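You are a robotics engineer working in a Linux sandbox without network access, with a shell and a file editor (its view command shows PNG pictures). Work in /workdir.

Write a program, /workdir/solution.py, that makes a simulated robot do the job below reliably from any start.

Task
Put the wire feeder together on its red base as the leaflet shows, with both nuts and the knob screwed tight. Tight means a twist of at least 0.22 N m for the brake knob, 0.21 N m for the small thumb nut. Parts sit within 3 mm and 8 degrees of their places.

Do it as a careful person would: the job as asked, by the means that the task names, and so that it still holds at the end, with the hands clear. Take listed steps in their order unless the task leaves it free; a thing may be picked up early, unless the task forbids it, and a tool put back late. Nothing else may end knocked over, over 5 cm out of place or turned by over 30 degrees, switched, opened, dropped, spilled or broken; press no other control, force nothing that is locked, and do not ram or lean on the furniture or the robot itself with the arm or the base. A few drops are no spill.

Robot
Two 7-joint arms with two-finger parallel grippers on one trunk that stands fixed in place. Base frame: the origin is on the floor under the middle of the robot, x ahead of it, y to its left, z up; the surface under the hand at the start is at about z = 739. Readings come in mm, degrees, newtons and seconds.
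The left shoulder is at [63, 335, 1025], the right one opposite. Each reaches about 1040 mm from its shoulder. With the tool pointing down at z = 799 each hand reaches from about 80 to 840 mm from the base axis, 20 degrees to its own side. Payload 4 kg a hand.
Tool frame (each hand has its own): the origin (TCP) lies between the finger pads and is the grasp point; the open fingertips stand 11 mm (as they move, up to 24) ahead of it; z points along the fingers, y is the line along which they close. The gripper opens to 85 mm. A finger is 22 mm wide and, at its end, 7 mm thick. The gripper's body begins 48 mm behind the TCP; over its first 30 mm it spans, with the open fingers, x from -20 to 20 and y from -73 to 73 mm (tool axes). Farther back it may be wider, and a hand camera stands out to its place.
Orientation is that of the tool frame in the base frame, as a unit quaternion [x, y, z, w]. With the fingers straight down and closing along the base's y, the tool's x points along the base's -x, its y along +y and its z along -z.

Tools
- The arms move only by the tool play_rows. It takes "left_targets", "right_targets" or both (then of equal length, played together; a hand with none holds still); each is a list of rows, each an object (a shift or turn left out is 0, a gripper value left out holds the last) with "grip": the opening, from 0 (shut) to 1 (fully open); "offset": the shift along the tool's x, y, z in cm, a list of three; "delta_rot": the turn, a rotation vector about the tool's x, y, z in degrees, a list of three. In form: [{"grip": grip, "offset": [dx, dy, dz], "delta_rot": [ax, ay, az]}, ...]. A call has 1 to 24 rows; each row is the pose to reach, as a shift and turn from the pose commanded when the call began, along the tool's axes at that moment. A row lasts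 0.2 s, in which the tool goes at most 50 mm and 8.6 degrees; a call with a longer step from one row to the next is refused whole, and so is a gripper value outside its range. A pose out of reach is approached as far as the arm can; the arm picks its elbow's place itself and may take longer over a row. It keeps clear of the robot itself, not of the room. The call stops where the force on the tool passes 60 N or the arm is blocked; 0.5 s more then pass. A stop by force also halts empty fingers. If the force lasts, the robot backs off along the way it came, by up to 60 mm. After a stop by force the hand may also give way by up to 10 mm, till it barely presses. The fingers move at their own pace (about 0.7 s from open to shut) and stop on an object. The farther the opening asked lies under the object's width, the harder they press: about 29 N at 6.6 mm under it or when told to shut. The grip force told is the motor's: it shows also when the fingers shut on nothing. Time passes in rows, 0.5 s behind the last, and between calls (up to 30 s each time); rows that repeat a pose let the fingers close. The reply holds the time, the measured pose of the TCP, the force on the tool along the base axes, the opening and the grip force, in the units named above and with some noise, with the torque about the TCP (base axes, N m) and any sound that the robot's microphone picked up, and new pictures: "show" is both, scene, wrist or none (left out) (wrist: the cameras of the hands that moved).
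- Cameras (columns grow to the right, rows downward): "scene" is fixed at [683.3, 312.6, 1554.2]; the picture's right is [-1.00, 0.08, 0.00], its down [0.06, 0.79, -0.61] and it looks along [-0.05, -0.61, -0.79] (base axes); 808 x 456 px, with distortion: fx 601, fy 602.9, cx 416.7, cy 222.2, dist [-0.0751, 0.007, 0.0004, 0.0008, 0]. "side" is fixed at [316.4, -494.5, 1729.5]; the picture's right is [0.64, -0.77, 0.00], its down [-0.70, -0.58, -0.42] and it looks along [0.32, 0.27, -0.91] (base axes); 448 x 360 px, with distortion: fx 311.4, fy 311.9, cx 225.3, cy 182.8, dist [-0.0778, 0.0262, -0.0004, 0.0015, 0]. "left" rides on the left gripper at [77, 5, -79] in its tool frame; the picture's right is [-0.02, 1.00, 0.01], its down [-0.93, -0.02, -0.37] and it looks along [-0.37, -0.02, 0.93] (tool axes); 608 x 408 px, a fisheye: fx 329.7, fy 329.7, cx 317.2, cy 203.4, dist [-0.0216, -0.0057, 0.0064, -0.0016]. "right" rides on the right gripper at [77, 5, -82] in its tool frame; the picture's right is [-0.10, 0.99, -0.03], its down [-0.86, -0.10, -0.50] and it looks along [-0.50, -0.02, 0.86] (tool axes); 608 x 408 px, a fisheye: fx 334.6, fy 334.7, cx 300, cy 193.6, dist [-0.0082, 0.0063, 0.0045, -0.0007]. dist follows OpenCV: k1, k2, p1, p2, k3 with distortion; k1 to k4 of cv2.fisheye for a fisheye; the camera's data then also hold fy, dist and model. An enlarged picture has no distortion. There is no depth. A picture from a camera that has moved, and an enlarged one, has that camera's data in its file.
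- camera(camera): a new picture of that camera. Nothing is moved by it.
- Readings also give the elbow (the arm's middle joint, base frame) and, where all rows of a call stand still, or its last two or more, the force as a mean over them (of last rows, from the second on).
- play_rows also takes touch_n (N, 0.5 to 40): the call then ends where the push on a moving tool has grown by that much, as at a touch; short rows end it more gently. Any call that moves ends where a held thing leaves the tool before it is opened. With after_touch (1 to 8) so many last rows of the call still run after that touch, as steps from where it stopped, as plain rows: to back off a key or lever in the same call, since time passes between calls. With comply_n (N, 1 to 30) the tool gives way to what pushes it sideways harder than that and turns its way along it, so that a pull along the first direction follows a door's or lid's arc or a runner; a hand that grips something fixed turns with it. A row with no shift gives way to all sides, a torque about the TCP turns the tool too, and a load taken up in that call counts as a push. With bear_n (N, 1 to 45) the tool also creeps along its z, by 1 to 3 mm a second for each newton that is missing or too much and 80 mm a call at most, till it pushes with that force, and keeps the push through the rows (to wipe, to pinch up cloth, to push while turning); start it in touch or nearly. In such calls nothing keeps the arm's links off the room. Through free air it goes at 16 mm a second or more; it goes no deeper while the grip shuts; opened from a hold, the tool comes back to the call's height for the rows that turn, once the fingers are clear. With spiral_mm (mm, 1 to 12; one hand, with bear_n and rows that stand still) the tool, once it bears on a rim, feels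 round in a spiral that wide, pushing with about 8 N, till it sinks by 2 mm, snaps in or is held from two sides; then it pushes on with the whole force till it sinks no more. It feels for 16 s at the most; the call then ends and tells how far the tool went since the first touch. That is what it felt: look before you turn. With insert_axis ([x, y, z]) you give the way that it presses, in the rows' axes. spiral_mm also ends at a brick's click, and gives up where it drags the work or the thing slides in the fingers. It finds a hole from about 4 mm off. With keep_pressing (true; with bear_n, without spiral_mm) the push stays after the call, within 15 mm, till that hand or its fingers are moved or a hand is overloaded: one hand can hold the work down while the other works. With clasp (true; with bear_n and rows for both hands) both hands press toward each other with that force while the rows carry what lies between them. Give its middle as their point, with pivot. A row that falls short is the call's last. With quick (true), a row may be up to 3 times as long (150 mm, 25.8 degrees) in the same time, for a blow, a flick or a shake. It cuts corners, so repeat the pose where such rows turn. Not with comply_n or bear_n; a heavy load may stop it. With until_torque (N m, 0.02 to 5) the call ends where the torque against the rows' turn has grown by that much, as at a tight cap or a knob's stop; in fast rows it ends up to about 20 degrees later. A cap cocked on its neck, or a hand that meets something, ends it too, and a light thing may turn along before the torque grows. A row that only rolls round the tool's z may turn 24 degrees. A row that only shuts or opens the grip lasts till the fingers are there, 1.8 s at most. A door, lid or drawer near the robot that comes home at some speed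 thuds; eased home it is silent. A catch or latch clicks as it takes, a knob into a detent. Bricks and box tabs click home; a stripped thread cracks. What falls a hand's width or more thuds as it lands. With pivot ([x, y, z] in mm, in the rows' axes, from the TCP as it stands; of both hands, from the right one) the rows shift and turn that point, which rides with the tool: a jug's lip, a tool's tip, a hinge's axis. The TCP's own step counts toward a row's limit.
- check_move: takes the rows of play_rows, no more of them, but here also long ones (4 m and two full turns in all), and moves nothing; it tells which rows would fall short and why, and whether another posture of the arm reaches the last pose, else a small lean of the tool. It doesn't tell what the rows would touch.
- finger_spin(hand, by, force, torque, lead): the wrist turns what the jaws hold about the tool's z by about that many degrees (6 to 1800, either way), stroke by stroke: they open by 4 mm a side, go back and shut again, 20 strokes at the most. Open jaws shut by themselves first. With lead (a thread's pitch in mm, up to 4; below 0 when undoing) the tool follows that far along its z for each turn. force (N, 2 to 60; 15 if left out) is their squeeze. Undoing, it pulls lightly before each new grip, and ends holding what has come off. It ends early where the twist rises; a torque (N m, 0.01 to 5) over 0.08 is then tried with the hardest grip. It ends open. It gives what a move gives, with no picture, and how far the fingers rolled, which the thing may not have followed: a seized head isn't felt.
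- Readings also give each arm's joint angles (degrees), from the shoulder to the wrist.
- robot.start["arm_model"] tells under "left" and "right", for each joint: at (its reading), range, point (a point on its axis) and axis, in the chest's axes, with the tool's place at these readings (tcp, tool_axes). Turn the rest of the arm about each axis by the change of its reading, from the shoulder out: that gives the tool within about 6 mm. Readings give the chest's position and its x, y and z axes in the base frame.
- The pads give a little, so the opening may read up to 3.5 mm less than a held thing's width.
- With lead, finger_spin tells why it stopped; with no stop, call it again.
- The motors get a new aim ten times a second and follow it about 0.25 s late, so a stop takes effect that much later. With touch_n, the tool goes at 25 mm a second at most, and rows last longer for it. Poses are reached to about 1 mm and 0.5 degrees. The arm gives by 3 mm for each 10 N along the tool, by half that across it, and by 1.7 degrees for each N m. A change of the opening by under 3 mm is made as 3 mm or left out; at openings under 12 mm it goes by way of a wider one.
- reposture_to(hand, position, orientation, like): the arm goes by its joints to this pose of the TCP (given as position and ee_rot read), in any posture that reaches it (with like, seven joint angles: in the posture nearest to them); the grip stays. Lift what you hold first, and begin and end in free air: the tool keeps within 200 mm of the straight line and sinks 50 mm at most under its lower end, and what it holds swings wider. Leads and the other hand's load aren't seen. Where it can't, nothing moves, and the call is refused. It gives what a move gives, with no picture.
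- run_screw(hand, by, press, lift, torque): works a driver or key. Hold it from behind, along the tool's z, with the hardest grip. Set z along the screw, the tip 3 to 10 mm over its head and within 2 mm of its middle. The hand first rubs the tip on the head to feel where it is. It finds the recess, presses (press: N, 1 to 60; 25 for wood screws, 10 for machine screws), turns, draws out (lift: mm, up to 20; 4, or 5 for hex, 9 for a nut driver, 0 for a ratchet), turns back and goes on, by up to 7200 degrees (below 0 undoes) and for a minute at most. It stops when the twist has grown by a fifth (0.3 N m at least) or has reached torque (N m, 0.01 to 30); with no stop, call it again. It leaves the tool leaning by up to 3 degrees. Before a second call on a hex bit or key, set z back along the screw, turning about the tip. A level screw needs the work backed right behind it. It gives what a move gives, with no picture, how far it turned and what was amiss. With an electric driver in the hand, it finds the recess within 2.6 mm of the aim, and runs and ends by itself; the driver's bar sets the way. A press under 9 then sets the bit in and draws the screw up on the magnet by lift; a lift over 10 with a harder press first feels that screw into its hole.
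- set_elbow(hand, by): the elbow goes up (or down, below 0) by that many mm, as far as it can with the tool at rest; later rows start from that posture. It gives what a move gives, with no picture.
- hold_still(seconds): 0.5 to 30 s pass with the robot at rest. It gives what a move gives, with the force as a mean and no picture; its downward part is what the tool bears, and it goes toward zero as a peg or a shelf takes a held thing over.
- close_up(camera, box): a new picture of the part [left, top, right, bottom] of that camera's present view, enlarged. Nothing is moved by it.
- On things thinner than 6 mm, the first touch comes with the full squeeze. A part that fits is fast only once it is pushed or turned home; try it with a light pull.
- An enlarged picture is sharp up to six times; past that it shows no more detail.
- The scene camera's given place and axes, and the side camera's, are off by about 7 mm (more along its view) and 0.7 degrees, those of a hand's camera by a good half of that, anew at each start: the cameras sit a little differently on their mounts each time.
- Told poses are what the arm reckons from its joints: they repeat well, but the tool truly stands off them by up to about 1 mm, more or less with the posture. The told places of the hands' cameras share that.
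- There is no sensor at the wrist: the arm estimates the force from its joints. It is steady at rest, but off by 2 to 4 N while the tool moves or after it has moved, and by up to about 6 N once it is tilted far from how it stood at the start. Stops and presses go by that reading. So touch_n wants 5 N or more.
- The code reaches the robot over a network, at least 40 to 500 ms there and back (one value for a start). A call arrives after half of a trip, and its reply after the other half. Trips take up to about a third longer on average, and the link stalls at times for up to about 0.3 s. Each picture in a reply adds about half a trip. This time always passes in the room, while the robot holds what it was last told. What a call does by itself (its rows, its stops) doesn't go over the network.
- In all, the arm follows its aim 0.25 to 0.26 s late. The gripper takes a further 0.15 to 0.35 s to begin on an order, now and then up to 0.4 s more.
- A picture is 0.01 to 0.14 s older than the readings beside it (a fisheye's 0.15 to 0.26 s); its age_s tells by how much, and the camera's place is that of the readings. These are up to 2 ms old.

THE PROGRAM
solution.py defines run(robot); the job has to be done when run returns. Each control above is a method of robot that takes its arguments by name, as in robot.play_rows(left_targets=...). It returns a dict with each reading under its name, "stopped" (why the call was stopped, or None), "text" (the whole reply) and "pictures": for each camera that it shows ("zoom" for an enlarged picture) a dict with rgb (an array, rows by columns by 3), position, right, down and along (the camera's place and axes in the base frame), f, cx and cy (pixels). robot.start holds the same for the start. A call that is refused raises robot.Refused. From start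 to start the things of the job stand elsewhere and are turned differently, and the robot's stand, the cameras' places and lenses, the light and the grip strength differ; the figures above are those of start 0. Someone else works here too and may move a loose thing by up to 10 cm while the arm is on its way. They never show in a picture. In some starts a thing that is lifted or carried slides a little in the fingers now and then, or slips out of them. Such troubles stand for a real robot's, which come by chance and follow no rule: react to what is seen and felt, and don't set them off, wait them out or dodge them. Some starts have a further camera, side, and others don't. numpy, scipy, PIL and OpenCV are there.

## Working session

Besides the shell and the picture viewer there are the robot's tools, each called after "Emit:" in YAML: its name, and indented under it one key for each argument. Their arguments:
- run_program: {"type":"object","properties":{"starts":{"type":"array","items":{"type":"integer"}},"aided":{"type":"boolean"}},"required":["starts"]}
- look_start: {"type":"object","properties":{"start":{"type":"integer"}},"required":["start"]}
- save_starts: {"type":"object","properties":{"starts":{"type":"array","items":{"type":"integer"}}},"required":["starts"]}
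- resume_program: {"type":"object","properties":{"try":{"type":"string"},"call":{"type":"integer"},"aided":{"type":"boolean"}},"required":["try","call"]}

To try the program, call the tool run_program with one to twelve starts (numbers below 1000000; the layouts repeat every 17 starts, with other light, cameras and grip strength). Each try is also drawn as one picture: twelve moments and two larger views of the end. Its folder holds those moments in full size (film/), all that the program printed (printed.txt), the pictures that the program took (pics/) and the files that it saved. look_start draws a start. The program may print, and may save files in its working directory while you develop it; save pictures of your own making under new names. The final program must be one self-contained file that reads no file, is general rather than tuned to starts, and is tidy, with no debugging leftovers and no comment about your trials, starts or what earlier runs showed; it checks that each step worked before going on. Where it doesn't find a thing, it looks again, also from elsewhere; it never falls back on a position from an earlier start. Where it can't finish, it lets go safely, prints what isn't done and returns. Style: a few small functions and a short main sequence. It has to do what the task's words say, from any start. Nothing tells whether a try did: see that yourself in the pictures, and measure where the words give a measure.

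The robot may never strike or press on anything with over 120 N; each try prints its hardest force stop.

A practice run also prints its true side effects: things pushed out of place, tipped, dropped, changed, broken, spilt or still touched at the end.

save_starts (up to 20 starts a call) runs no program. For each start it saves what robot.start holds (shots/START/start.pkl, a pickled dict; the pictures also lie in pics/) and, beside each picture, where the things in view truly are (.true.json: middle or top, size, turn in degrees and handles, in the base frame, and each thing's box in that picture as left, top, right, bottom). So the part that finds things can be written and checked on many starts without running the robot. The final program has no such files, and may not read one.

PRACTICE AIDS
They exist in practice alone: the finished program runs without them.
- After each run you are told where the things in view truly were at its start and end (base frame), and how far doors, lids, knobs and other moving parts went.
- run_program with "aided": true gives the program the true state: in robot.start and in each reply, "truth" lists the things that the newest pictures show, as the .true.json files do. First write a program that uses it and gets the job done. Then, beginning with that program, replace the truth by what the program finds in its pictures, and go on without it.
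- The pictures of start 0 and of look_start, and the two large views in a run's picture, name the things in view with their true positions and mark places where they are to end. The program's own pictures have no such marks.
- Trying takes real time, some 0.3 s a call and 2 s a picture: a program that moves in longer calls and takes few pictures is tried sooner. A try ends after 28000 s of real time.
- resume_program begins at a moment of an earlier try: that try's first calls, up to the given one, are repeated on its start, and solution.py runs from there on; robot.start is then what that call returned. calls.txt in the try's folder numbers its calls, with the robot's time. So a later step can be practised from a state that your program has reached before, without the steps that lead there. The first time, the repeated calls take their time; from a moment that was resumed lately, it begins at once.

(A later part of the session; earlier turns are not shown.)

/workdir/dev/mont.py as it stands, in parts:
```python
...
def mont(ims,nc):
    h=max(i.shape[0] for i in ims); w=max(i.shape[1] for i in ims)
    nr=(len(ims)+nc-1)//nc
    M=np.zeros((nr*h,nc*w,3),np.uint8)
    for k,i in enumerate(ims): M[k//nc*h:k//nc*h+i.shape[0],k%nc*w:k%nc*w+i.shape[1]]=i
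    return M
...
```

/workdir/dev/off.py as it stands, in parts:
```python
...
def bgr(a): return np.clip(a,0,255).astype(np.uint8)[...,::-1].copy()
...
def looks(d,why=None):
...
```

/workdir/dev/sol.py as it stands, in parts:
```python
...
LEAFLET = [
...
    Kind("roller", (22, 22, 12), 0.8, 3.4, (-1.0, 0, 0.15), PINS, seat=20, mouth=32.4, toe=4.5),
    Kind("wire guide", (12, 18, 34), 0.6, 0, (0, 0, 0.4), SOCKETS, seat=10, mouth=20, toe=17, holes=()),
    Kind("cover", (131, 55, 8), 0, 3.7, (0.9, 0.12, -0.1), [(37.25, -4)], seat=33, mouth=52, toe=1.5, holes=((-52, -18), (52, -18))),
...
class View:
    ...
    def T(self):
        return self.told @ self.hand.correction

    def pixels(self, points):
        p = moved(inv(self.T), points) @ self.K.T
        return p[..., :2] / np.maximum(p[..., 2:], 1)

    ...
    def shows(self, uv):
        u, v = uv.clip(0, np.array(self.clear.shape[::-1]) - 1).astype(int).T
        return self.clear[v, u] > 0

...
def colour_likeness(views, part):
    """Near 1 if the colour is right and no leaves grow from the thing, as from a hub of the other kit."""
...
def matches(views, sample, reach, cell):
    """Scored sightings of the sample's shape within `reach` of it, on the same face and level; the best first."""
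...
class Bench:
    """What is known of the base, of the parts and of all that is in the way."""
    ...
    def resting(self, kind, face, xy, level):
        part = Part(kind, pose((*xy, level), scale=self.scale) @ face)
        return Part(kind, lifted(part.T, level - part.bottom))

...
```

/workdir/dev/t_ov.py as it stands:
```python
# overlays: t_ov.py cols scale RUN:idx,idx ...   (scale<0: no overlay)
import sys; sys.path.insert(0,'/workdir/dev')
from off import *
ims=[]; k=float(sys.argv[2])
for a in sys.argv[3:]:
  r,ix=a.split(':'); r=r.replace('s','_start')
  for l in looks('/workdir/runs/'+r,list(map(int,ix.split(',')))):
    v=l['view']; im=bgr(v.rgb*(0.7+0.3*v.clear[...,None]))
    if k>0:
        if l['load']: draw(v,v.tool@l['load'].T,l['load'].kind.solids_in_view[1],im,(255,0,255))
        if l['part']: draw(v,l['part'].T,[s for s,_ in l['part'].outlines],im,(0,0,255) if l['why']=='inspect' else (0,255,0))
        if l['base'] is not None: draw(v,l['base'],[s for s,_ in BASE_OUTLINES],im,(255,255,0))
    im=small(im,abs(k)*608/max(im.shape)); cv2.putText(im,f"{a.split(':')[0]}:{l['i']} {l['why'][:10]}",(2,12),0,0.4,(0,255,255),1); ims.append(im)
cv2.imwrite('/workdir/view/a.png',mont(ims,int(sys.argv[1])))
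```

Emit:
run_program:
  starts: [25,26,28]

```text
start 25: the program ran to its end; ended at 1980 s after 938 calls; force stops 0; side effects: none; picture: runs/025_start25/film.png
truly, at the start (base frame, mm): feeder base middle [553.0, -213.0, 772.0], turned -94.0 degrees; cork brake ring middle [560.0, -13.0, 741.0], turned -86.0 degrees; feed spool middle [451.0, -279.0, 751.0], turned -155.0 degrees; wide pressure ring middle [661.0, -210.0, 741.0], turned -18.0 degrees; brass bush middle [725.0, -205.0, 741.0], turned -96.0 degrees; grooved roller middle [719.0, -133.0, 742.0], turned -95.0 degrees; brass bush middle [750.0, -321.0, 741.0], turned -106.0 degrees; grooved roller middle [353.0, -519.0, 742.0], turned 114.0 degrees; brass bush middle [447.0, -507.0, 741.0], turned 89.0 degrees; grooved roller middle [378.0, 142.0, 742.0], turned 30.0 degrees; brass bush middle [736.0, -103.0, 741.0], turned -163.0 degrees; grooved roller middle [423.0, -380.0, 742.0], turned -24.0 degrees; brass bush middle [509.0, -532.0, 741.0], turned -46.0 degrees; grooved roller middle [664.0, 12.0, 742.0], turned 70.0 degrees; wire guide middle [698.0, -83.0, 753.0], turned -108.0 degrees; wire guide middle [687.0, -329.0, 753.0], turned -4.0 degrees
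truly, at the end (base frame, mm): feeder base middle [552.0, -213.0, 772.0], turned -94.0 degrees; cork brake ring middle [560.0, -13.0, 741.0], turned -86.0 degrees; feed spool middle [451.0, -279.0, 751.0], turned -155.0 degrees; wide pressure ring middle [661.0, -210.0, 741.0], turned -18.0 degrees; brass bush middle [561.0, -250.0, 751.0], turned -115.0 degrees; grooved roller middle [537.0, -269.0, 762.0], turned -5.0 degrees; grooved roller middle [564.0, -211.0, 762.0], turned 92.0 degrees; brass bush middle [564.0, -211.0, 751.0], turned 125.0 degrees; grooved roller middle [561.0, -251.0, 762.0], turned -105.0 degrees; brass bush middle [559.0, -291.0, 751.0], turned -177.0 degrees; grooved roller middle [540.0, -229.0, 762.0], turned -41.0 degrees; brass bush middle [539.0, -229.0, 751.0], turned 24.0 degrees; grooved roller middle [559.0, -291.0, 762.0], turned 6.0 degrees; wire guide middle [545.0, -333.0, 763.0], turned -94.0 degrees; wire guide middle [555.0, -167.0, 763.0], turned -94.0 degrees; roller cover middle [545.0, -249.0, 773.0], turned -94.0 degrees
Setback: mess.
Setback: there is no free way for the hand.
Setback: mess.
Setback: mess.
Setback: the thumb nut is not where it was seen.
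Setback: the hand cannot get at the thumb nut.
Setback: the thumb nut is not where it was seen.
Setback: the thumb nut is not where it was seen.
Setback: the thumb nut is not where it was seen.
Setback: the thumb nut is not where it was seen.
Setback: the thumb nut is not where it was seen.
Giving up: the thumb nut could not be fitted.
Not done: thumb nut, cork ring, spool, pressure ring, brake knob
fitted 14 calls 936 time 1980.0

start 26: the program ran to its end; ended at 2217 s after 1128 calls; force stops 0; side effects: none; picture: runs/025_start26/film.png
truly, at the start (base frame, mm): feeder base middle [624.0, -157.0, 769.0], turned -110.0 degrees; cork brake ring middle [770.0, 198.0, 737.0], turned 9.0 degrees; feed spool middle [495.0, 183.0, 748.0], turned -151.0 degrees; wide pressure ring middle [600.0, -421.0, 737.0], turned 39.0 degrees; brass bush middle [634.0, 140.0, 738.0], turned 26.0 degrees; grooved roller middle [690.0, 196.0, 739.0], turned 176.0 degrees; brass bush middle [796.0, -299.0, 738.0], turned -90.0 degrees; grooved roller middle [460.0, -396.0, 739.0], turned -104.0 degrees; brass bush middle [723.0, -371.0, 738.0], turned 15.0 degrees; grooved roller middle [769.0, -127.0, 739.0], turned 52.0 degrees; brass bush middle [788.0, -167.0, 738.0], turned 21.0 degrees; grooved roller middle [458.0, -282.0, 739.0], turned -70.0 degrees; brass bush middle [598.0, -377.0, 738.0], turned -148.0 degrees; grooved roller middle [672.0, -373.0, 739.0], turned 143.0 degrees; wire guide middle [463.0, 35.0, 750.0], turned -76.0 degrees; wire guide middle [574.0, 41.0, 750.0], turned 30.0 degrees
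truly, at the end (base frame, mm): feeder base middle [624.0, -157.0, 769.0], turned -110.0 degrees; cork brake ring middle [770.0, 198.0, 737.0], turned 9.0 degrees; feed spool middle [495.0, 183.0, 748.0], turned -151.0 degrees; wide pressure ring middle [600.0, -421.0, 737.0], turned 39.0 degrees; brass bush middle [593.0, -207.0, 748.0], turned -3.0 degrees; grooved roller middle [609.0, -234.0, 759.0], turned 120.0 degrees; brass bush middle [622.0, -196.0, 748.0], turned -99.0 degrees; grooved roller middle [608.0, -170.0, 759.0], turned -41.0 degrees; brass bush middle [608.0, -169.0, 748.0], turned 57.0 degrees; grooved roller middle [594.0, -207.0, 759.0], turned 90.0 degrees; brass bush middle [608.0, -233.0, 748.0], turned 37.0 degrees; grooved roller middle [636.0, -159.0, 759.0], turned -67.0 degrees; brass bush middle [636.0, -159.0, 748.0], turned -99.0 degrees; grooved roller middle [622.0, -196.0, 759.0], turned -107.0 degrees; wire guide middle [582.0, -270.0, 760.0], turned -111.0 degrees; wire guide middle [641.0, -114.0, 760.0], turned 70.0 degrees
Setback: there is no free way for the hand.
Setback: mess.
Setback: mess.
Setback: mess.
Setback: mess.
Setback: the thumb nut is not where it was seen.
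Setback: the hand cannot get at the thumb nut.
Setback: the thumb nut is not where it was seen.
Setback: the hand cannot get at the thumb nut.
Setback: the thumb nut is not where it was seen.
Setback: the thumb nut is not where it was seen.
Setback: the thumb nut is not where it was seen.
Giving up: the thumb nut could not be fitted.
Not done: thumb nut, cork ring, spool, pressure ring, brake knob
fitted 14 calls 1128 time 2217.4

start 28: the program ran to its end; ended at 2869 s after 1376 calls; force stops 0; side effects: none; picture: runs/025_start28/film.png
truly, at the start (base frame, mm): feeder base middle [595.0, -152.0, 769.0], turned -97.0 degrees; cork brake ring middle [731.0, -130.0, 736.0], turned -93.0 degrees; feed spool middle [512.0, 157.0, 747.0], turned 9.0 degrees; wide pressure ring middle [421.0, -22.0, 736.0], turned -124.0 degrees; brass bush middle [500.0, -282.0, 737.0], turned 24.0 degrees; grooved roller middle [774.0, -474.0, 738.0], turned 5.0 degrees; brass bush middle [434.0, -178.0, 737.0], turned 44.0 degrees; grooved roller middle [753.0, -306.0, 738.0], turned 87.0 degrees; brass bush middle [447.0, -327.0, 737.0], turned -178.0 degrees; grooved roller middle [750.0, -82.0, 738.0], turned 69.0 degrees; brass bush middle [803.0, -509.0, 737.0], turned -36.0 degrees; grooved roller middle [829.0, 90.0, 738.0], turned 104.0 degrees; brass bush middle [627.0, -477.0, 737.0], turned -88.0 degrees; grooved roller middle [721.0, -387.0, 738.0], turned -114.0 degrees; wire guide middle [770.0, 82.0, 749.0], turned 29.0 degrees; wire guide middle [449.0, -89.0, 749.0], turned 180.0 degrees
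truly, at the end (base frame, mm): feeder base middle [595.0, -152.0, 769.0], turned -97.0 degrees; cork brake ring middle [731.0, -130.0, 736.0], turned -93.0 degrees; feed spool middle [512.0, 157.0, 747.0], turned 9.0 degrees; wide pressure ring middle [421.0, -22.0, 736.0], turned -124.0 degrees; brass bush middle [576.0, -209.0, 747.0], turned 44.0 degrees; grooved roller middle [602.0, -191.0, 759.0], turned 115.0 degrees; brass bush middle [581.0, -168.0, 747.0], turned 75.0 degrees; grooved roller middle [581.0, -168.0, 759.0], turned 149.0 degrees; brass bush middle [607.0, -151.0, 747.0], turned -155.0 degrees; grooved roller middle [576.0, -209.0, 759.0], turned 86.0 degrees; brass bush middle [597.0, -233.0, 747.0], turned -15.0 degrees; grooved roller middle [597.0, -233.0, 759.0], turned 125.0 degrees; brass bush middle [602.0, -192.0, 747.0], turned -61.0 degrees; grooved roller middle [607.0, -151.0, 759.0], turned -80.0 degrees; wire guide middle [579.0, -276.0, 760.0], turned 84.0 degrees; wire guide middle [601.0, -104.0, 760.0], turned 83.0 degrees
Setback: mess.
Setback: the brass bush is not in the fingers.
Setback: mess.
Setback: mess.
Setback: mess.
Setback: mess.
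Setback: the hand cannot get at the wire guide.
Setback: mess.
Setback: mess.
Setback: the thumb nut is not where it was seen.
Setback: the thumb nut is not where it was seen.
Setback: the thumb nut is not where it was seen.
Setback: the thumb nut is not where it was seen.
Setback: the thumb nut is not where it was seen.
Setback: there is no free way for the hand.
Setback: the thumb nut is not where it was seen.
Giving up: the thumb nut could not be fitted.
Not done: thumb nut, cork ring, spool, pressure ring, brake knob
fitted 14 calls 1376 time 2868.8
```

```bash
cd /workdir && for s in 25 26 28; do echo == $s; grep -v "^c[0-9]* z[0-9]* \(\.\|stroke\|base d\|load d\|put_on\|height\|stop.*torque\|BRASS\|ROLLER\|WIRE\|THUMB\|take tilt 0\)" runs/025_start$s/log.txt | grep -v "inspect.*up 1.*True" | sed 's/survey base.*parts//; s/ring([^)]*)//g; s/spool.*//; s/cover([^)]*).*//; s/ moved//' | cut -c1-110; done | head -150
```

```text
== 25
c2 z-1 .glide level_to off [0. 0. 0.] rot [0. 0. 0.] F [0.3, -0.3, 0.6] q3 28.0
c61 z18  bush(724,-205) bush(735,-103) bush(508,-532) bush(749,-321) bush(447,-507) roller(718,-133) roller(66
c170 z44 take tilt -10.0 open 14.0 q [-25. 37. 0. 120. 17. 29. 41.]
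c174 z44 set_down [480. -470. 742.44] 1
c285 z69 MESS side
c289 z70 take tilt 48.0 open 14.0 q [3. 51. 0. 119. -9. -39. 2.]
c293 z70 set_down [460. -520. 744.55] 0
c300 z70 SETBACK mess [0.38] [0.32]
c345 z84  guide(697,-83) guide(460,-521)! 
c349 z85 inspect [459.48 -520.98] [-0.52 0.02] up 0 sup [0.99] True
c350 z85 take tilt -35.0 open 14.0 q [-20. 64. 0. 65. 8. 86. 11.]
c354 z85 set_down [660. -550. 753.42] 1
c362 z85 SETBACK there is no free way for the hand [0.35] [0.36]
c404 z98  guide(697,-83) guide(659,-550) 
c447 z108 COVER (37.25, -4)
c468 z113 MESS over
c472 z114 take tilt -35.0 open 14.0 q [-10. 80. 0. 26. -21. 102. -38.]
c476 z114 set_down [680. -420. 750.05] 0
c477 z114 REFUSED reposture_to it found no way there; nothing [-9.5, 45.1, 0.1, 87.3, -17.4, 37.1, 3.0] [-13.7
c478 z114 REFUSED reposture_to it found no way there; nothing [-10.7, 43.4, 1.6, 97.9, 28.1, 10.8, -33.0] [-13
c485 z114 SETBACK mess [0.37 0.1 0.41] [0.35 0.1 0.31]
c530 z128  nut(617,-28) nut(795,-90)!  
c546 z131 stop: play_rows stopped in row 10 (right hand): the force on the tool changed by as much as was aske
c595 z131 screwed True calls 49 grip 26.8
c601 z133 MESS side
c601 z133 SETBACK mess [0.96 0.47 0.5 0.5 0.5] [0.95 0.91]
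c646 z147  nut(792,-79)!  
c650 z148 SETBACK the thumb nut is not where it was seen [0.17] [0.15 0.27 0.11]
c692 z161  nut(795,-174)!  
c692 z161 SETBACK the hand cannot get at the thumb nut [0.15 0.27 0.11] [0.9 0.69 0.38 0.23 0.25]
c737 z175  nut(785,-258)!  
c741 z176 SETBACK the thumb nut is not where it was seen [0.16] [0.04 0.28 0.06]
c786 z190  nut(798,-52)!  
c790 z191 SETBACK the thumb nut is not where it was seen [0.43] [0.1 0.33 0.25]
c832 z204  nut(778,-357)!  
c836 z205 SETBACK the thumb nut is not where it was seen [0.3] [0.04 0.28 0.08]
c881 z219  nut(775,-399)!  
c885 z220 SETBACK the thumb nut is not where it was seen [0.33] [0.04 0.25 0.08]
c930 z234  nut(776,-384)!  
c934 z235 SETBACK the thumb nut is not where it was seen [0.35] [0.01 0.28 0.08]
c934 z235 SETBACK the thumb nut could not be fitted [0.35] [0.01 0.28 0.08]
c936 z235 END cpu 546 fitted 14
== 26
c2 z-1 .glide level_to off [0.3 0.3 0.1] rot [0. 0. 0.] F [-0.6, -1.7, -0.9] q3 63.4
c61 z18  bush(789,-167) bush(724,-372) bush(599,-378) bush(634,140) bush(797,-300) roller(769,-127) roller(673
c61 z18 MESS side
c65 z19 take tilt 55.0 open 14.0 q [23. 58. 0. 114. -79. -53. 9.]
c69 z19 set_down [555.5 -350. 746.25] 0
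c69 z19 SETBACK there is no free way for the hand [0.39] [0.47]
c70 z19 set_down [675.5 -450. 738.13] 1
c119 z33  bush(789,-167) bush(797,-300) bush(634,139) bush(724,-372) bush(676,-451) roller(769,-128) roller(67
c166 z44 take tilt 10.0 open 14.0 q [2. 68. 0. 44. 0. 58. -0.]
c170 z44 set_down [715.5 -230. 738.13] 1
c202 z50 take tilt 10.0 open 14.0 q [39. 69. 0. 42. 0. 59. -0.]
c206 z50 set_down [575.5 110. 738.13] 1
c226 z53 stop: play_rows stopped in row 8 (right hand): the force on the tool changed by as much as was asked;
c227 z53 stop: play_rows stopped in row 10 (right hand): it sank and bears again, or is held from two sides; t
c238 z56 take tilt 10.0 open 14.0 q [15. 72. 0. 35. 7. 65. -40.]
c242 z56 set_down [725.5 -200. 738.13] 1
c310 z71 MESS side
c315 z72 take tilt 48.0 open 14.0 q [-4. 53. 0. 121. -0. -42. -0.]
c319 z72 set_down [517.46 -400. 745.92] 0
c326 z72 SETBACK mess [0.35] [0.18]
c371 z86  roller(769,-127) roller(690,196) roller(517,-403) guide(574,41) guide(463,34) 
c375 z87 inspect [514.77 -402.6] [-2.23 0.4] up 0 sup [0.89] False
c378 z88 inspect [514.7 -402.43] [-0.07 0.17] up 0 sup [0.92] True
c379 z88 take tilt -35.0 open 14.0 q [-9. 67. 0. 56. 0. 92. 0.]
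c383 z88 set_down [717.46 -340. 742.74] 1
c416 z94 take tilt 10.0 open 14.0 q [16. 68. 0. 45. 0. 58. -0.]
c420 z94 set_down [727.46 -210. 739.12] 1
c446 z99 MESS side
c452 z100 take tilt 48.0 open 14.0 q [40. 64. 0. 77. -0. -9. 0.]
c456 z100 set_down [507.46 -330. 745.92] 0
c464 z100 SETBACK mess [0.35] [0.34]
c509 z114  roller(509,-334) guide(574,41) guide(463,34) 
c513 z115 inspect [509.32 -334.3] [0.32 -0.3] up 0 sup [0.93] False
c516 z116 inspect [509.19 -334.14] [-0.13 0.16] up 0 sup [0.98] True
c516 z116 take tilt -35.0 open 14.0 q [-0. 66. 0. 59. 0. 90. 1.]
c520 z116 set_down [727.46 -340. 742.74] 1
c549 z121 MESS side
c553 z122 take tilt -35.0 open 14.0 q [57. 67. 0. 55. 25. 84. 39.]
c557 z122 set_down [687.46 -400. 742.74] 0
c566 z122 SETBACK mess [0.39] [0.39]
c611 z136  guide(574,41) guide(688,-400)! 
c637 z142 inspect [687.62 -399.93] [-0.38 0.07] up 0 sup [1.] True
c637 z142 take tilt 48.0 open 14.0 q [-5. 53. 0. 118. -3. -39. 1.]
c641 z142 set_down [507.46 -410. 750.05] 1
c669 z147 COVER (37.25, -4)
c695 z153 take tilt 10.0 open 14.0 q [45. 69. 0. 41. 0. 60. -0.]
c699 z153 set_down [607.46 50. 739.86] 1
c719 z156 stop: play_rows stopped in row 11 (right hand): the force on the tool changed by as much as was aske
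c766 z156 screwed True calls 47 grip 43.1
c772 z158 MESS side
c779 z159 take tilt 48.0 open 14.0 q [-9. 62. 0. 84. -0. -13. 0.]
c783 z159 set_down [507.46 -400. 746.07] 0
c789 z159 SETBACK mess [0.75 0.84 0.01] [0.75 0.84 0.01]
c831 z172  nut(831,52)!  
c835 z173 SETBACK the thumb nut is not where it was seen [0.35] [0.15 0.15 0.19]
c880 z187  nut(832,22)!  
c884 z188 inspect [841.2 25.34] [9.2 3.34] up 0 sup [0.67] False
c884 z188 SETBACK the hand cannot get at the thumb nut [0.56] [0.14 0.15 0.18]
c929 z202  nut(833,5)!  
c933 z203 SETBACK the thumb nut is not where it was seen [0.29] [0.22 0.3 0.27]
c978 z217  nut(836,-72)!  
c982 z218 inspect [846.08 -63.38] [10.08 8.62] up 0 sup [0.67] False
c982 z218 SETBACK the hand cannot get at the thumb nut [0.32] [0.19 0.18 0.16]
c1027 z232  nut(832,21)!  
c1031 z233 SETBACK the thumb nut is not where it was seen [0.27] [0.08 0.15 0.11]
c1076 z247  nut(836,-72)!  
c1080 z248 SETBACK the thumb nut is not where it was seen [0.46] [0.14 0.18 0.15]
c1122 z261  nut(836,-58)!  
c1126 z262 SETBACK the thumb nut is not where it was seen [0.32] [0.19 0.08 0.12]
c1126 z262 SETBACK the thumb nut could not be fitted [0.32] [0.19 0.08 0.12]
c1128 z262 END cpu 511 fitted 14
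== 28
c2 z-1 .glide level_to off [-0.1 -0.2 0.] rot [0. -0.11 0.] F [0.2, 0.2, 0.4] q3 65.5
c61 z18  bush(501,-280) bush(448,-325) bush(629,-474) bush(435,-176) bush(804,-506) roller(829,94) roller(754,
c103 z28 MESS side
c109 z29 take tilt -35.0 open 14.0 q [8. 64. 0. 64. 2. 86. 3.]
c113 z29 set_down [563.3 60. 749.41] 0
c121 z29 SETBACK mess [0.36] [0.24]
c166 z43  bush(629,-475) bush(577,73) bush(804,-506) roller(722,-384) roller(751,-79) roller(754,-302) roller(
c173 z44 SETBACK the brass bush is not in the fingers [0.57] [0.54]
c215 z57  bush(577,74) bush(558,-475) bush(805,-507) roller(751,-79) roller(775,-471) roller(830,94) roller(72
c265 z68 take tilt 10.0 open 14.0 q [-13. 74. 0. 31. 0. 66. -0.]
c269 z68 set_down [643.3 -370. 736.68] 1
c295 z73 MESS side
c299 z74 take tilt 48.0 open 14.0 q [-5. 55. 0. 111. -0. -34. 0.]
c303 z74 set_down [523.3 -350. 744.29] 0
c310 z74 SETBACK mess [0.4] [0.17]
c355 z88  roller(829,94) roller(750,-78) roller(754,-302) roller(775,-470) roller(525,-348) guide(449,-86) gui
c359 z89 inspect [524.05 -348.33] [-0.95 -0.33] up 0 sup [0.95] False
c362 z90 inspect [523.15 -348.66] [-0.9 -0.33] up 0 sup [1.] True
c362 z90 take tilt -35.0 open 14.0 q [-2. 68. 0. 55. 0. 93. 0.]
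c366 z90 set_down [703.3 -380. 741.11] 1
c395 z95 MESS side
c399 z96 take tilt 48.0 open 14.0 q [2. 56. 0. 105. -0. -29. 0.]
c403 z96 set_down [523.3 -350. 744.29] 0
c410 z96 SETBACK mess [0.4] [0.24]
c455 z110  roller(775,-471) roller(750,-79) roller(830,94) roller(525,-350) guide(449,-86) guide(770,86) 
c459 z111 inspect [524.93 -349.98] [-0.07 0.02] up 0 sup [0.96] False
c462 z112 inspect [523.95 -350.1] [-0.97 -0.13] up 0 sup [1.] True
c462 z112 take tilt -35.0 open 14.0 q [-3. 68. 0. 54. -0. 93. -0.]
c466 z112 set_down [703.3 -380. 741.11] 1
c499 z118 take tilt 10.0 open 14.0 q [-11. 66. 0. 49. 0. 55. -0.]
c503 z118 set_down [723.3 -380. 737.71] 1
c534 z124 take tilt 10.0 open 14.0 q [18. 68. 0. 43. -6. 60. 35.]
c538 z124 set_down [613.3 60. 737.71] 1
c565 z129 MESS side
```

```bash
cd /workdir && grep -A60 "^c565" runs/025_start28/log.txt | grep -v "\.glide\|base d\|load d" | sed 's/survey base.*parts//' | cut -c1-120 | head -24; grep "MESS\|set_down" runs/025_start28/log.txt | tail -5; python dev/t_ov.py 5 0.4 025s25:115,129,130,148 025s26:188
```

```text
c565 z129 height 0.29 sup [0.94 0.77] True
c565 z129 MESS side
c569 z130 inspect [827.76 94.73] moved [-2.24 0.73] up 1 sup [0.96 0.92] True
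c569 z130 take tilt 48.0 open 14.0 q [35. 71. 0. 57. 70. 16. -84.]
c573 z130 set_down [513.3 -350. 744.29] 0
c581 z130 SETBACK mess [0.39] [0.32]
c623 z143  roller(519,-354)! guide(449,-86) guide(770,86) cover(696,-242) nut(506,-92) nut(650,169) ring(732,-127) spool
c623 z143 ROLLER (77.25, 11.5)
c627 z144 inspect [513.38 -353.52] moved [-5.62 0.48] up 0 sup [0.77] True
c628 z144 take tilt 0.0 open 14.0 q [-3. 42. 0. 105. 0. 33. 1.]
c632 z144 set_down [703.3 -380. 742.86] 0
c642 z145 inspect [704.19 -384.91] moved [0.89 -4.91] up 0 sup [0.83] True
c644 z145 take tilt 0.0 open 14.0 q [-5. 62. 0. 57. 0. 62. 0.]
c648 z145 set_down [573.3 -360. 742.86] 0
c657 z146 inspect [571.94 -358.57] moved [-1.36 1.43] up 0 sup [1.] True
c657 z146 take tilt -35.0 open 14.0 q [-3. 76. 0. 34. 0. 105. 0.]
c661 z146 set_down [703.3 -380. 741.11] 1
c673 z147 inspect [704.54 -382.77] moved [1.23 -2.77] up 1 sup [0.97 0.98] True
c673 z147 take tilt 0.0 open 14.0 q [-5. 62. 0. 57. 0. 61. -0.]
c684 z149 put_on: over seat -0.38
c690 z151 height 0.21 sup [1. 0.77] True
c690 z151 MESS side
c694 z152 inspect [447.71 -88.19] moved [-1.29 -2.19] up 1 sup [0.98] True
c694 z152 take tilt -35.0 open 14.0 q [48. 59. 0. 76. 23. 74. 29.]
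c907 z198 .glide set_down off [0.57 0.79 1.91] rot [0.14 -0.13 -0.05] F [0.1, -2.7, 4.1] q3 0.1
c959 z212 set_down [523.3 50. 738.48] 1
c961 z212 .glide set_down off [-0.6 0.23 -0.02] rot [0.06 0.02 0.21] F [2.1, -2.9, 2.4] q3 0.3
c962 z212 .glide set_down off [0.1 0.73 0.48] rot [0.09 -0.09 0.21] F [0.8, -1.3, 3.5] q3 0.3
c1036 z217 MESS side
```

View /workdir/view/a.png

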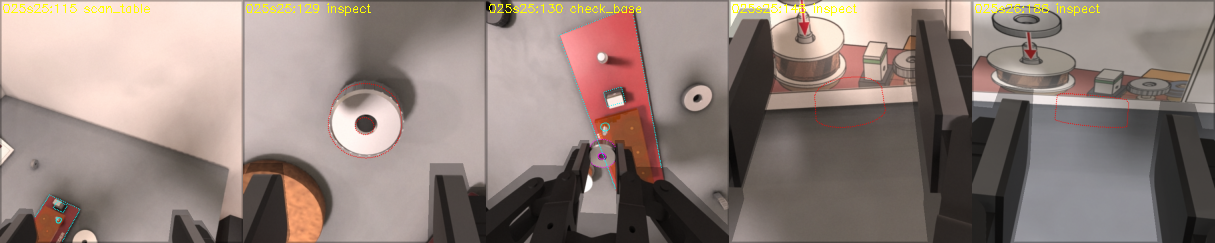

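```bash
cd /workdir && grep -A3 "^c1036" runs/025_start28/log.txt | cut -c1-150 | tail -4; sed -n '/^c694/,/^c1036/p' runs/025_start28/log.txt | grep -v "\.glide\|base d\|load d\|stroke\|torque grew\|put_on\|height" | sed 's/survey base.*parts//; s/ring.*//' | cut -c1-120; cat > /tmp/t1.py <<'EOF'
import sys; sys.path.insert(0,'/workdir/dev')
from off import *
ims=[]
for d,z,k,xy in (('025_start25',128,4,(680,-420)),('025_start25',147,4,(680,-420)),('025_start26',172,4,(507,-400)),('025_start26',187,4,(507,-400)),('025_start28',43,0,(577,73)),('025_start28',143,1,(513,-353)),('025_start26',86,1,(515,-402)),('025_start25',84,2,(460,-521))):
    g=[l for l in looks('/workdir/runs/'+d,range(z-13,z+1)) if l['why']=='scan_table']; l=g[-1]; V=[x['view'] for x in g]; k=LEAFLET[k]
    b=Bench(l['hand']); b.base=l['base']; b.table,b.scale=b.base[2,3],norm(b.base[:3,0])
    out=[]
    for f in k.faces:
        for s,p in matches(V,b.resting(k,f,xy,b.table),50,1)[:1]: out.append(f"{s:.2f}*{colour_likeness(V,p):.2f} {p.T[:2,3].round()} u{p.way_up}")
    print(d,z,k.name,out)
    c=np.array([*xy,b.table+10]); W=[v for v in V if v.shows(v.pixels(c[None]))[0]][:4]
    ims+=[cv2.resize(bgr(cv2.getRectSubPix(v.rgb,(70,70),tuple(map(float,v.pixels(c))))),None,fx=2,fy=2) for v in W]+[np.zeros((140,140,3),np.uint8)]*(4-len(W))
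cv2.imwrite('/workdir/view/a.png',mont(ims,8))
EOF
python /tmp/t1.py
```

```text
c1036 z217 SETBACK mess [0.96 0.36 0.5 0.5 0.5] [0.93 0.99]
c1037 z217 .glide level_to off [0.5 0.21 -0.3] rot [-0.14 0.19 0.27] F [1.6, -1.2, 1.1] q3 -45.0
c1081 z231 survey base [595.18 -149.5 731.23] -96.79 1.0305 parts nut(831,-61)! ring(731,-127) spool(511,160) ring(421,-20) knob(762,27)
c1081 z231 THUMB NUT (89.25, -22.0)
c694 z152 inspect [447.71 -88.19] moved [-1.29 -2.19] up 1 sup [0.98] True
c694 z152 take tilt -35.0 open 14.0 q [48. 59. 0. 76. 23. 74. 29.]
c698 z152 set_down [553.3 70. 741.11] 0
c705 z152 SETBACK mess [0.48] [0.47]
c750 z166  guide(770,86) guide(817,-405) cover(696,-242) nut(506,-92) nut(649,168) 
c750 z166 WIRE GUIDE (-46.75, 0.0)
c750 z166 SETBACK the hand cannot get at the wire guide [0.47] [0.95 0.79 0.59 0.87 0.85]
c795 z180  guide(770,86) guide(554,70)! cover(696,-242) nut(506,-92) nut(649,169) 
c795 z180 WIRE GUIDE (-46.75, 0.0)
c799 z181 inspect [552.78 69.4] moved [-1.22 -0.6] up 0 sup [1.] True
c801 z181 take tilt 48.0 open 14.0 q [39. 54. 0. 118. -0. -39. 0.]
c805 z181 set_down [503.3 -350. 749.04] 1
c816 z182 inspect [501.26 -349.31] moved [-2.04 0.69] up 1 sup [1.] True
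c816 z182 take tilt 0.0 open 14.0 q [-3. 40. 0. 107. 0. 33. -0.]
c833 z186 WIRE GUIDE (121.25, 0.0)
c837 z187 inspect [768.66 85.46] moved [-1.34 -0.54] up 1 sup [1.] True
c837 z187 take tilt 20.0 open 14.0 q [31. 74. 0. 31. 1. 55. -2.]
c841 z187 set_down [603.3 70. 749.04] 1
c850 z188 inspect [603.06 71.01] moved [-0.24 1.01] up 1 sup [0.99] True
c850 z188 take tilt 0.0 open 14.0 q [36. 66. 0. 46. 0. 68. -1.]
c863 z190 stop: play_rows stopped in row 8 (right hand): the force on the tool changed by as much as was asked; the comm
c864 z190 stop: play_rows stopped in row 10 (right hand): it sank and bears again, or is held from two sides; the comman
c871 z192 COVER (37.25, -4)
c875 z193 inspect [696.66 -243.72] moved [0.18 -1.38] up 1 sup [0.77 0.78 0.78] True
c875 z193 take tilt 0.0 open 14.0 q [8. 62. 0. 59. -0. 59. 77.]
c892 z197 MESS side
c898 z198 inspect [503.83 -94.88] moved [-2.17 -2.88] up 1 sup [0.87 0.58] True
c898 z198 take tilt -35.0 open 14.0 q [36. 70. 0. 49. 12. 94. 19.]
c902 z198 set_down [603.3 60. 745.12] 0
c909 z198 SETBACK mess [0.26 0.1 0.44] [0.42 0.1 0.44]
c951 z211  nut(650,168) nut(831,-170)! 
c951 z211 THUMB NUT (-14.75, -22.0)
c955 z212 inspect [647.93 167.39] moved [-2.07 -0.61] up 1 sup [0.85 0.62] True
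c955 z212 take tilt 10.0 open 14.0 q [39. 75. 0. 27. -3. 68. 17.]
c959 z212 set_down [523.3 50. 738.48] 1
c968 z213 inspect [522.51 50.92] moved [-0.79 0.92] up 1 sup [0.9 0.71] True
c968 z213 take tilt 0.0 open 14.0 q [39. 56. 0. 71. 0. 53. -0.]
c979 z215 stop: play_rows stopped in row 7 (right hand): the force on the tool changed by as much as was asked; the comm
c981 z215 stop: play_rows stopped in row 5 (right hand): the force on the tool changed by as much as was asked; the comm
c1030 z215 screwed True calls 49 grip 44.6
025_start25 128 thumb nut ['0.16*0.84 [ 675. -412.] u1', '0.21*0.98 [ 680. -415.] u0']
025_start25 147 thumb nut ['0.16*0.87 [ 676. -414.] u1', '0.23*0.99 [ 681. -416.] u0']
025_start26 172 thumb nut ['0.22*0.47 [ 509. -400.] u1', '0.27*0.98 [ 509. -405.] u0', '0.19*0.47 [ 509. -400.] u-1']
025_start26 187 thumb nut ['0.16*0.77 [ 507. -399.] u1', '0.26*1.00 [ 509. -404.] u0']
025_start28 43 brass bush ['0.34*1.00 [577.  73.] u1', '0.27*1.00 [579.  73.] u0']
025_start28 143 roller ['0.26*0.72 [ 514. -354.] u1', '0.34*0.83 [ 519. -354.] u0']
025_start26 86 roller ['0.27*1.00 [ 517. -403.] u1', '0.31*1.00 [ 513. -403.] u0']
025_start25 84 wire guide ['0.20*0.99 [ 451. -500.] u1', '0.53*0.99 [ 460. -521.] u0', '0.29*0.12 [ 456. -501.] u0']
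```

View /workdir/view/a.png

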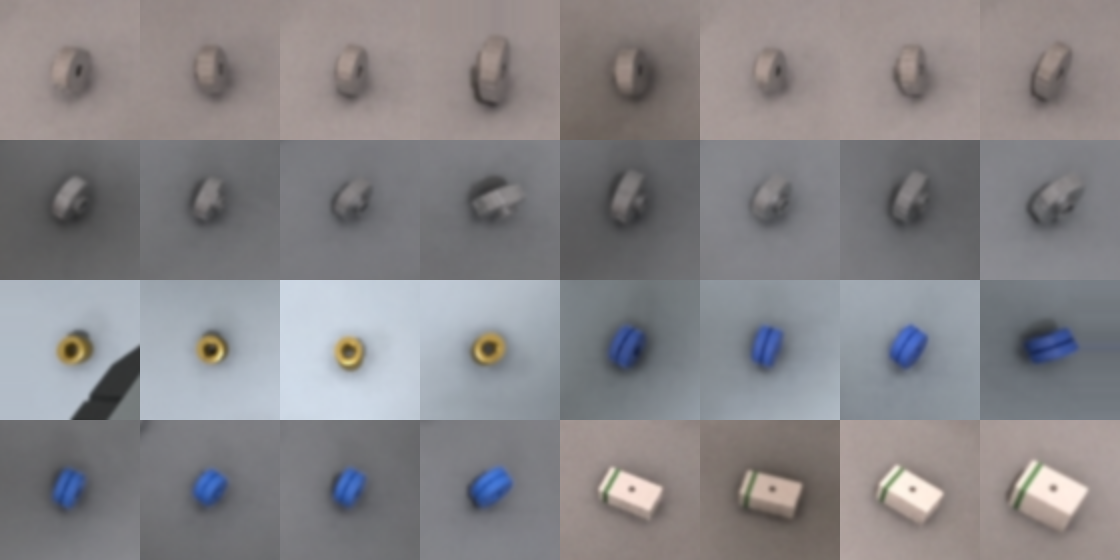

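```bash
cd /workdir && wc -l src/*.py && cat src/10_geometry.py src/20_kit.py
```

```text
   90 src/10_geometry.py
  106 src/20_kit.py
  116 src/30_view.py
  156 src/40_hand.py
   77 src/50_base.py
   78 src/60_room.py
   90 src/70_parts.py
  132 src/80_bench.py
  149 src/90_planning.py
  166 src/92_handling.py
   55 src/99_main.py
 1215 total
"""Assembles the wire feeder on its red base, in the order of the leaflet.

Lengths are in mm and angles in degrees; a pose is a 4 x 4 matrix in the robot's base frame.
The kit is described at its nominal size; the pose of a thing also holds the kit's measured scale.
"""
import contextlib
import functools
import itertools
import math
from dataclasses import dataclass

import cv2
import numpy as np
from numpy.linalg import inv, norm
from scipy import ndimage
from scipy.optimize import least_squares
from scipy.spatial import cKDTree
from scipy.spatial.transform import Rotation


class Setback(Exception):
    """A step did not work out; it may be tried again after a new look."""


# ---------------------------------------------------------------- geometry

def pose(shift=(0, 0, 0), turn=(0, 0, 0), scale=1.0):
    T = np.eye(4)
    T[:3, :3] = scale * cv2.Rodrigues(np.radians(np.array(turn, float)))[0]
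    T[:3, 3] = shift
    return T


def moved(T, points):
    return np.asarray(points, float) @ T[:3, :3].T + T[:3, 3]


def nudged(T, shift=(0, 0, 0), turn=(0, 0, 0), scale=1.0):
    """T shifted, and turned about its own origin, along the base axes."""
    return pose(T[:3, 3] + shift, turn, scale) @ pose(-T[:3, 3]) @ T


def lifted(T, by):
    return nudged(T, (0, 0, by))


def apart(A, B):
    return norm(A[:3, 3] - B[:3, 3])


def way_between(A, B):
    """The shift and the turn from A to B, along the axes of A."""
    way = inv(A) @ B
    return way[:3, 3], Rotation.from_matrix(way[:3, :3]).as_rotvec(degrees=True)


def bearing(v):
    return math.degrees(math.atan2(v[1], v[0]))


def wrapped(angle):
    return (angle + 180) % 360 - 180


def unit(v):
    return v / norm(v, axis=-1, keepdims=True)


def tool_pose(position, heading, tilt=0.0):
    """Fingers down, the camera on the side of `heading`, the fingers then swung that way by `tilt`."""
    return pose(position, (0, 0, heading)) @ pose(turn=(180, 0, 0)) @ pose(turn=(0, tilt, 0))


def lathe(*rings, at=(0, 0)):
    """Points of upright circles, each given as (radius, height)."""
    a = np.linspace(0, 2 * np.pi, 48, endpoint=False)
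    return np.concatenate([np.c_[at[0] + r * np.cos(a), at[1] + r * np.sin(a), 0 * a + z] for r, z in rings])


def block(x, y, z):
    return np.array(list(itertools.product(x, y, z)), float)


def filled(corners, step):
    """Points all over the faces of a block, which may taper."""
    grid = block(*(np.linspace(0, 1, math.ceil(side / step) + 1) for side in np.ptp(corners, axis=0)))
    grid = grid[(grid % 1 == 0).any(1)]
    return (1 - abs(grid[:, None] - block((0, 1), (0, 1), (0, 1)))).prod(2) @ corners


# ---------------------------------------------------------------- the kit

TABLE_GUESS = 739.0
PLATE_TOP = 10.0
COLLAR_RADIUS = 8.0
GREEN_BAND = 12.0
PLATE = block((-137.2, 137.2), (-44.65, 44.65), (2.8, 9.8))
PINS = [(-2.75 + 20 * i, -11.5 if i % 2 else 11.5) for i in range(5)]
POSTS = [(-14.75, -22.0), (89.25, -22.0)]
SOCKETS = [(-46.75, 0.0), (121.25, 0.0)]
SPINDLE = [(-94.75, 0.0)]
SOCKET_WALLS = [block((x - 9.3, x + 9.3), (-12.3, 12.3), (9.8, 19.8)) for x, _ in SOCKETS]
SHOULDERS = [lathe((6, 33), at=at) for at in POSTS]
BASE_OUTLINES = [(PLATE, 1)] + [(solid, -1) for solid in SOCKET_WALLS + SHOULDERS]
BASE_POINTS = np.concatenate(
    [filled(solid, 4) for solid in [PLATE] + SOCKET_WALLS]
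    + [lathe(*((radius, z) for z in range(top, 10, -3)), at=at)[::6]
       for places, radius, top in ((PINS, 3, 32), (POSTS, 6, 33), (POSTS, 3, 52), (SPINDLE, 5, 72)) for at in places])


@dataclass(eq=False)
class Kind:
    """One step of the leaflet. A part's frame lies at its middle, with z up as it is to sit."""
    name: str
    size: tuple
    bevel: float
    bore: float          # the radius of its holes
    colour: tuple        # warmth, greenness and brightness against the table
    places: list         # where it goes on the base
    seat: float          # the height of its underside there
    mouth: float         # the height at which its pin or socket begins
    toe: float           # how far over its underside the fingertips take it
    holes: tuple = ((0, 0),)
    collar: float = 0.0  # the height of a narrow collar under it
    thread: float = 0.0  # how far over its seat the thread takes it
    pitch: float = 0.0
    twist: float = 0.0   # what makes it tight, in N m

    def __post_init__(self):
        self.half = x, y, z = np.array(self.size) / 2
        self.round = x == y
        if self.round:
            body = lathe((x, self.collar + self.bevel - z), (x, z - self.bevel), (x - self.bevel, z))
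            self.points = lathe(*((x, level) for level in np.linspace(-z, z, 6)), (0.6 * x, z))
        else:
            corners = block((-x, x), (-y, y), (-z, z))
            body = np.concatenate([corners - self.bevel * np.sign(corners) * cut for cut in 1 - np.eye(3)])
            self.points = filled(corners, 3)
        holes, holes_below = ([lathe((self.bore, level), at=at) for at in self.holes] for level in (z - 0.9, 0.9 - z))
        collar = [lathe((COLLAR_RADIUS, 0.4 - z))] if self.collar else []
        self.solids_in_view = {1: [body] + holes, 0: [body], -1: [body] + holes_below + collar}
        sides = [] if x > 4 * z else [(0, 90, 0)] if self.round else [(0, 90, 0), (90, 0, 0)]
        self.faces = [pose(turn=turn) for turn in [(0, 0, 0)] + sides + [(180, 0, 0)] * len(collar)]


@dataclass(eq=False)
class Part:
    kind: Kind
    T: np.ndarray

    @property
    def way_up(self):
        """1 when upright, 0 on its side, -1 upside down."""
        return round(self.T[2, 2])

    @property
    def points(self):
        return moved(self.T, self.kind.points)

    @property
    def bottom(self):
        return self.points[:, 2].min()

    @property
    def top(self):
        return self.points[:, 2].max()

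    @property
    def outlines(self):
        return [(solid, 0) for solid in self.kind.solids_in_view[self.way_up]]

    @property
    def period(self):
        """The turn about the upright after which it looks the same; 0 if it does so after any."""
        if self.way_up:
            return 0 if self.kind.round else 360 if self.kind.holes else 180
        return 360 if self.kind.collar else 180

    def overlaps(self, other):
        beside = (abs(moved(inv(self.T), (*other.T[:2, 3], self.T[2, 3]))) > self.kind.half + 5).any()
        return not beside and max(self.bottom, other.bottom) < min(self.top, other.top) - 3


LEAFLET = [
    Kind("brass bush", (14, 14, 10), 0.35, 3.4, (0.8, 0.2, -0.15), PINS, seat=10, mouth=32.4, toe=2),
    Kind("roller", (22, 22, 12), 0.8, 3.4, (-1.0, 0, 0.15), PINS, seat=20, mouth=32.4, toe=4.5),
    Kind("wire guide", (12, 18, 34), 0.6, 0, (0, 0, 0.4), SOCKETS, seat=10, mouth=20, toe=17, holes=()),
    Kind("cover", (131, 55, 8), 0, 3.7, (0.9, 0.12, -0.1), [(37.25, -4)], seat=33, mouth=52, toe=1.5, holes=((-52, -18), (52, -18))),
    Kind("thumb nut", (26, 26, 13.5), 0.9, 3.35, (0, 0, 0), POSTS, seat=41, mouth=52, toe=5, collar=3.5, thread=5, pitch=1.0, twist=0.21),
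    Kind("cork ring", (44, 44, 9), 0.7, 5.5, (0.7, 0.12, 0.05), SPINDLE, seat=10, mouth=72, toe=2),
    Kind("spool", (52, 52, 30), 0, 5.5, (0, 0, 0.4), SPINDLE, seat=19, mouth=72, toe=2),
    Kind("pressure ring", (36, 36, 9), 0.7, 5.5, (0, 0, 0.1), SPINDLE, seat=49, mouth=72, toe=2),
    Kind("brake knob", (34, 34, 14), 1.0, 4.35, (0, 0, -0.85), SPINDLE, seat=58, mouth=72, toe=5, collar=4, thread=8.8, pitch=1.25, twist=0.22),
]
```

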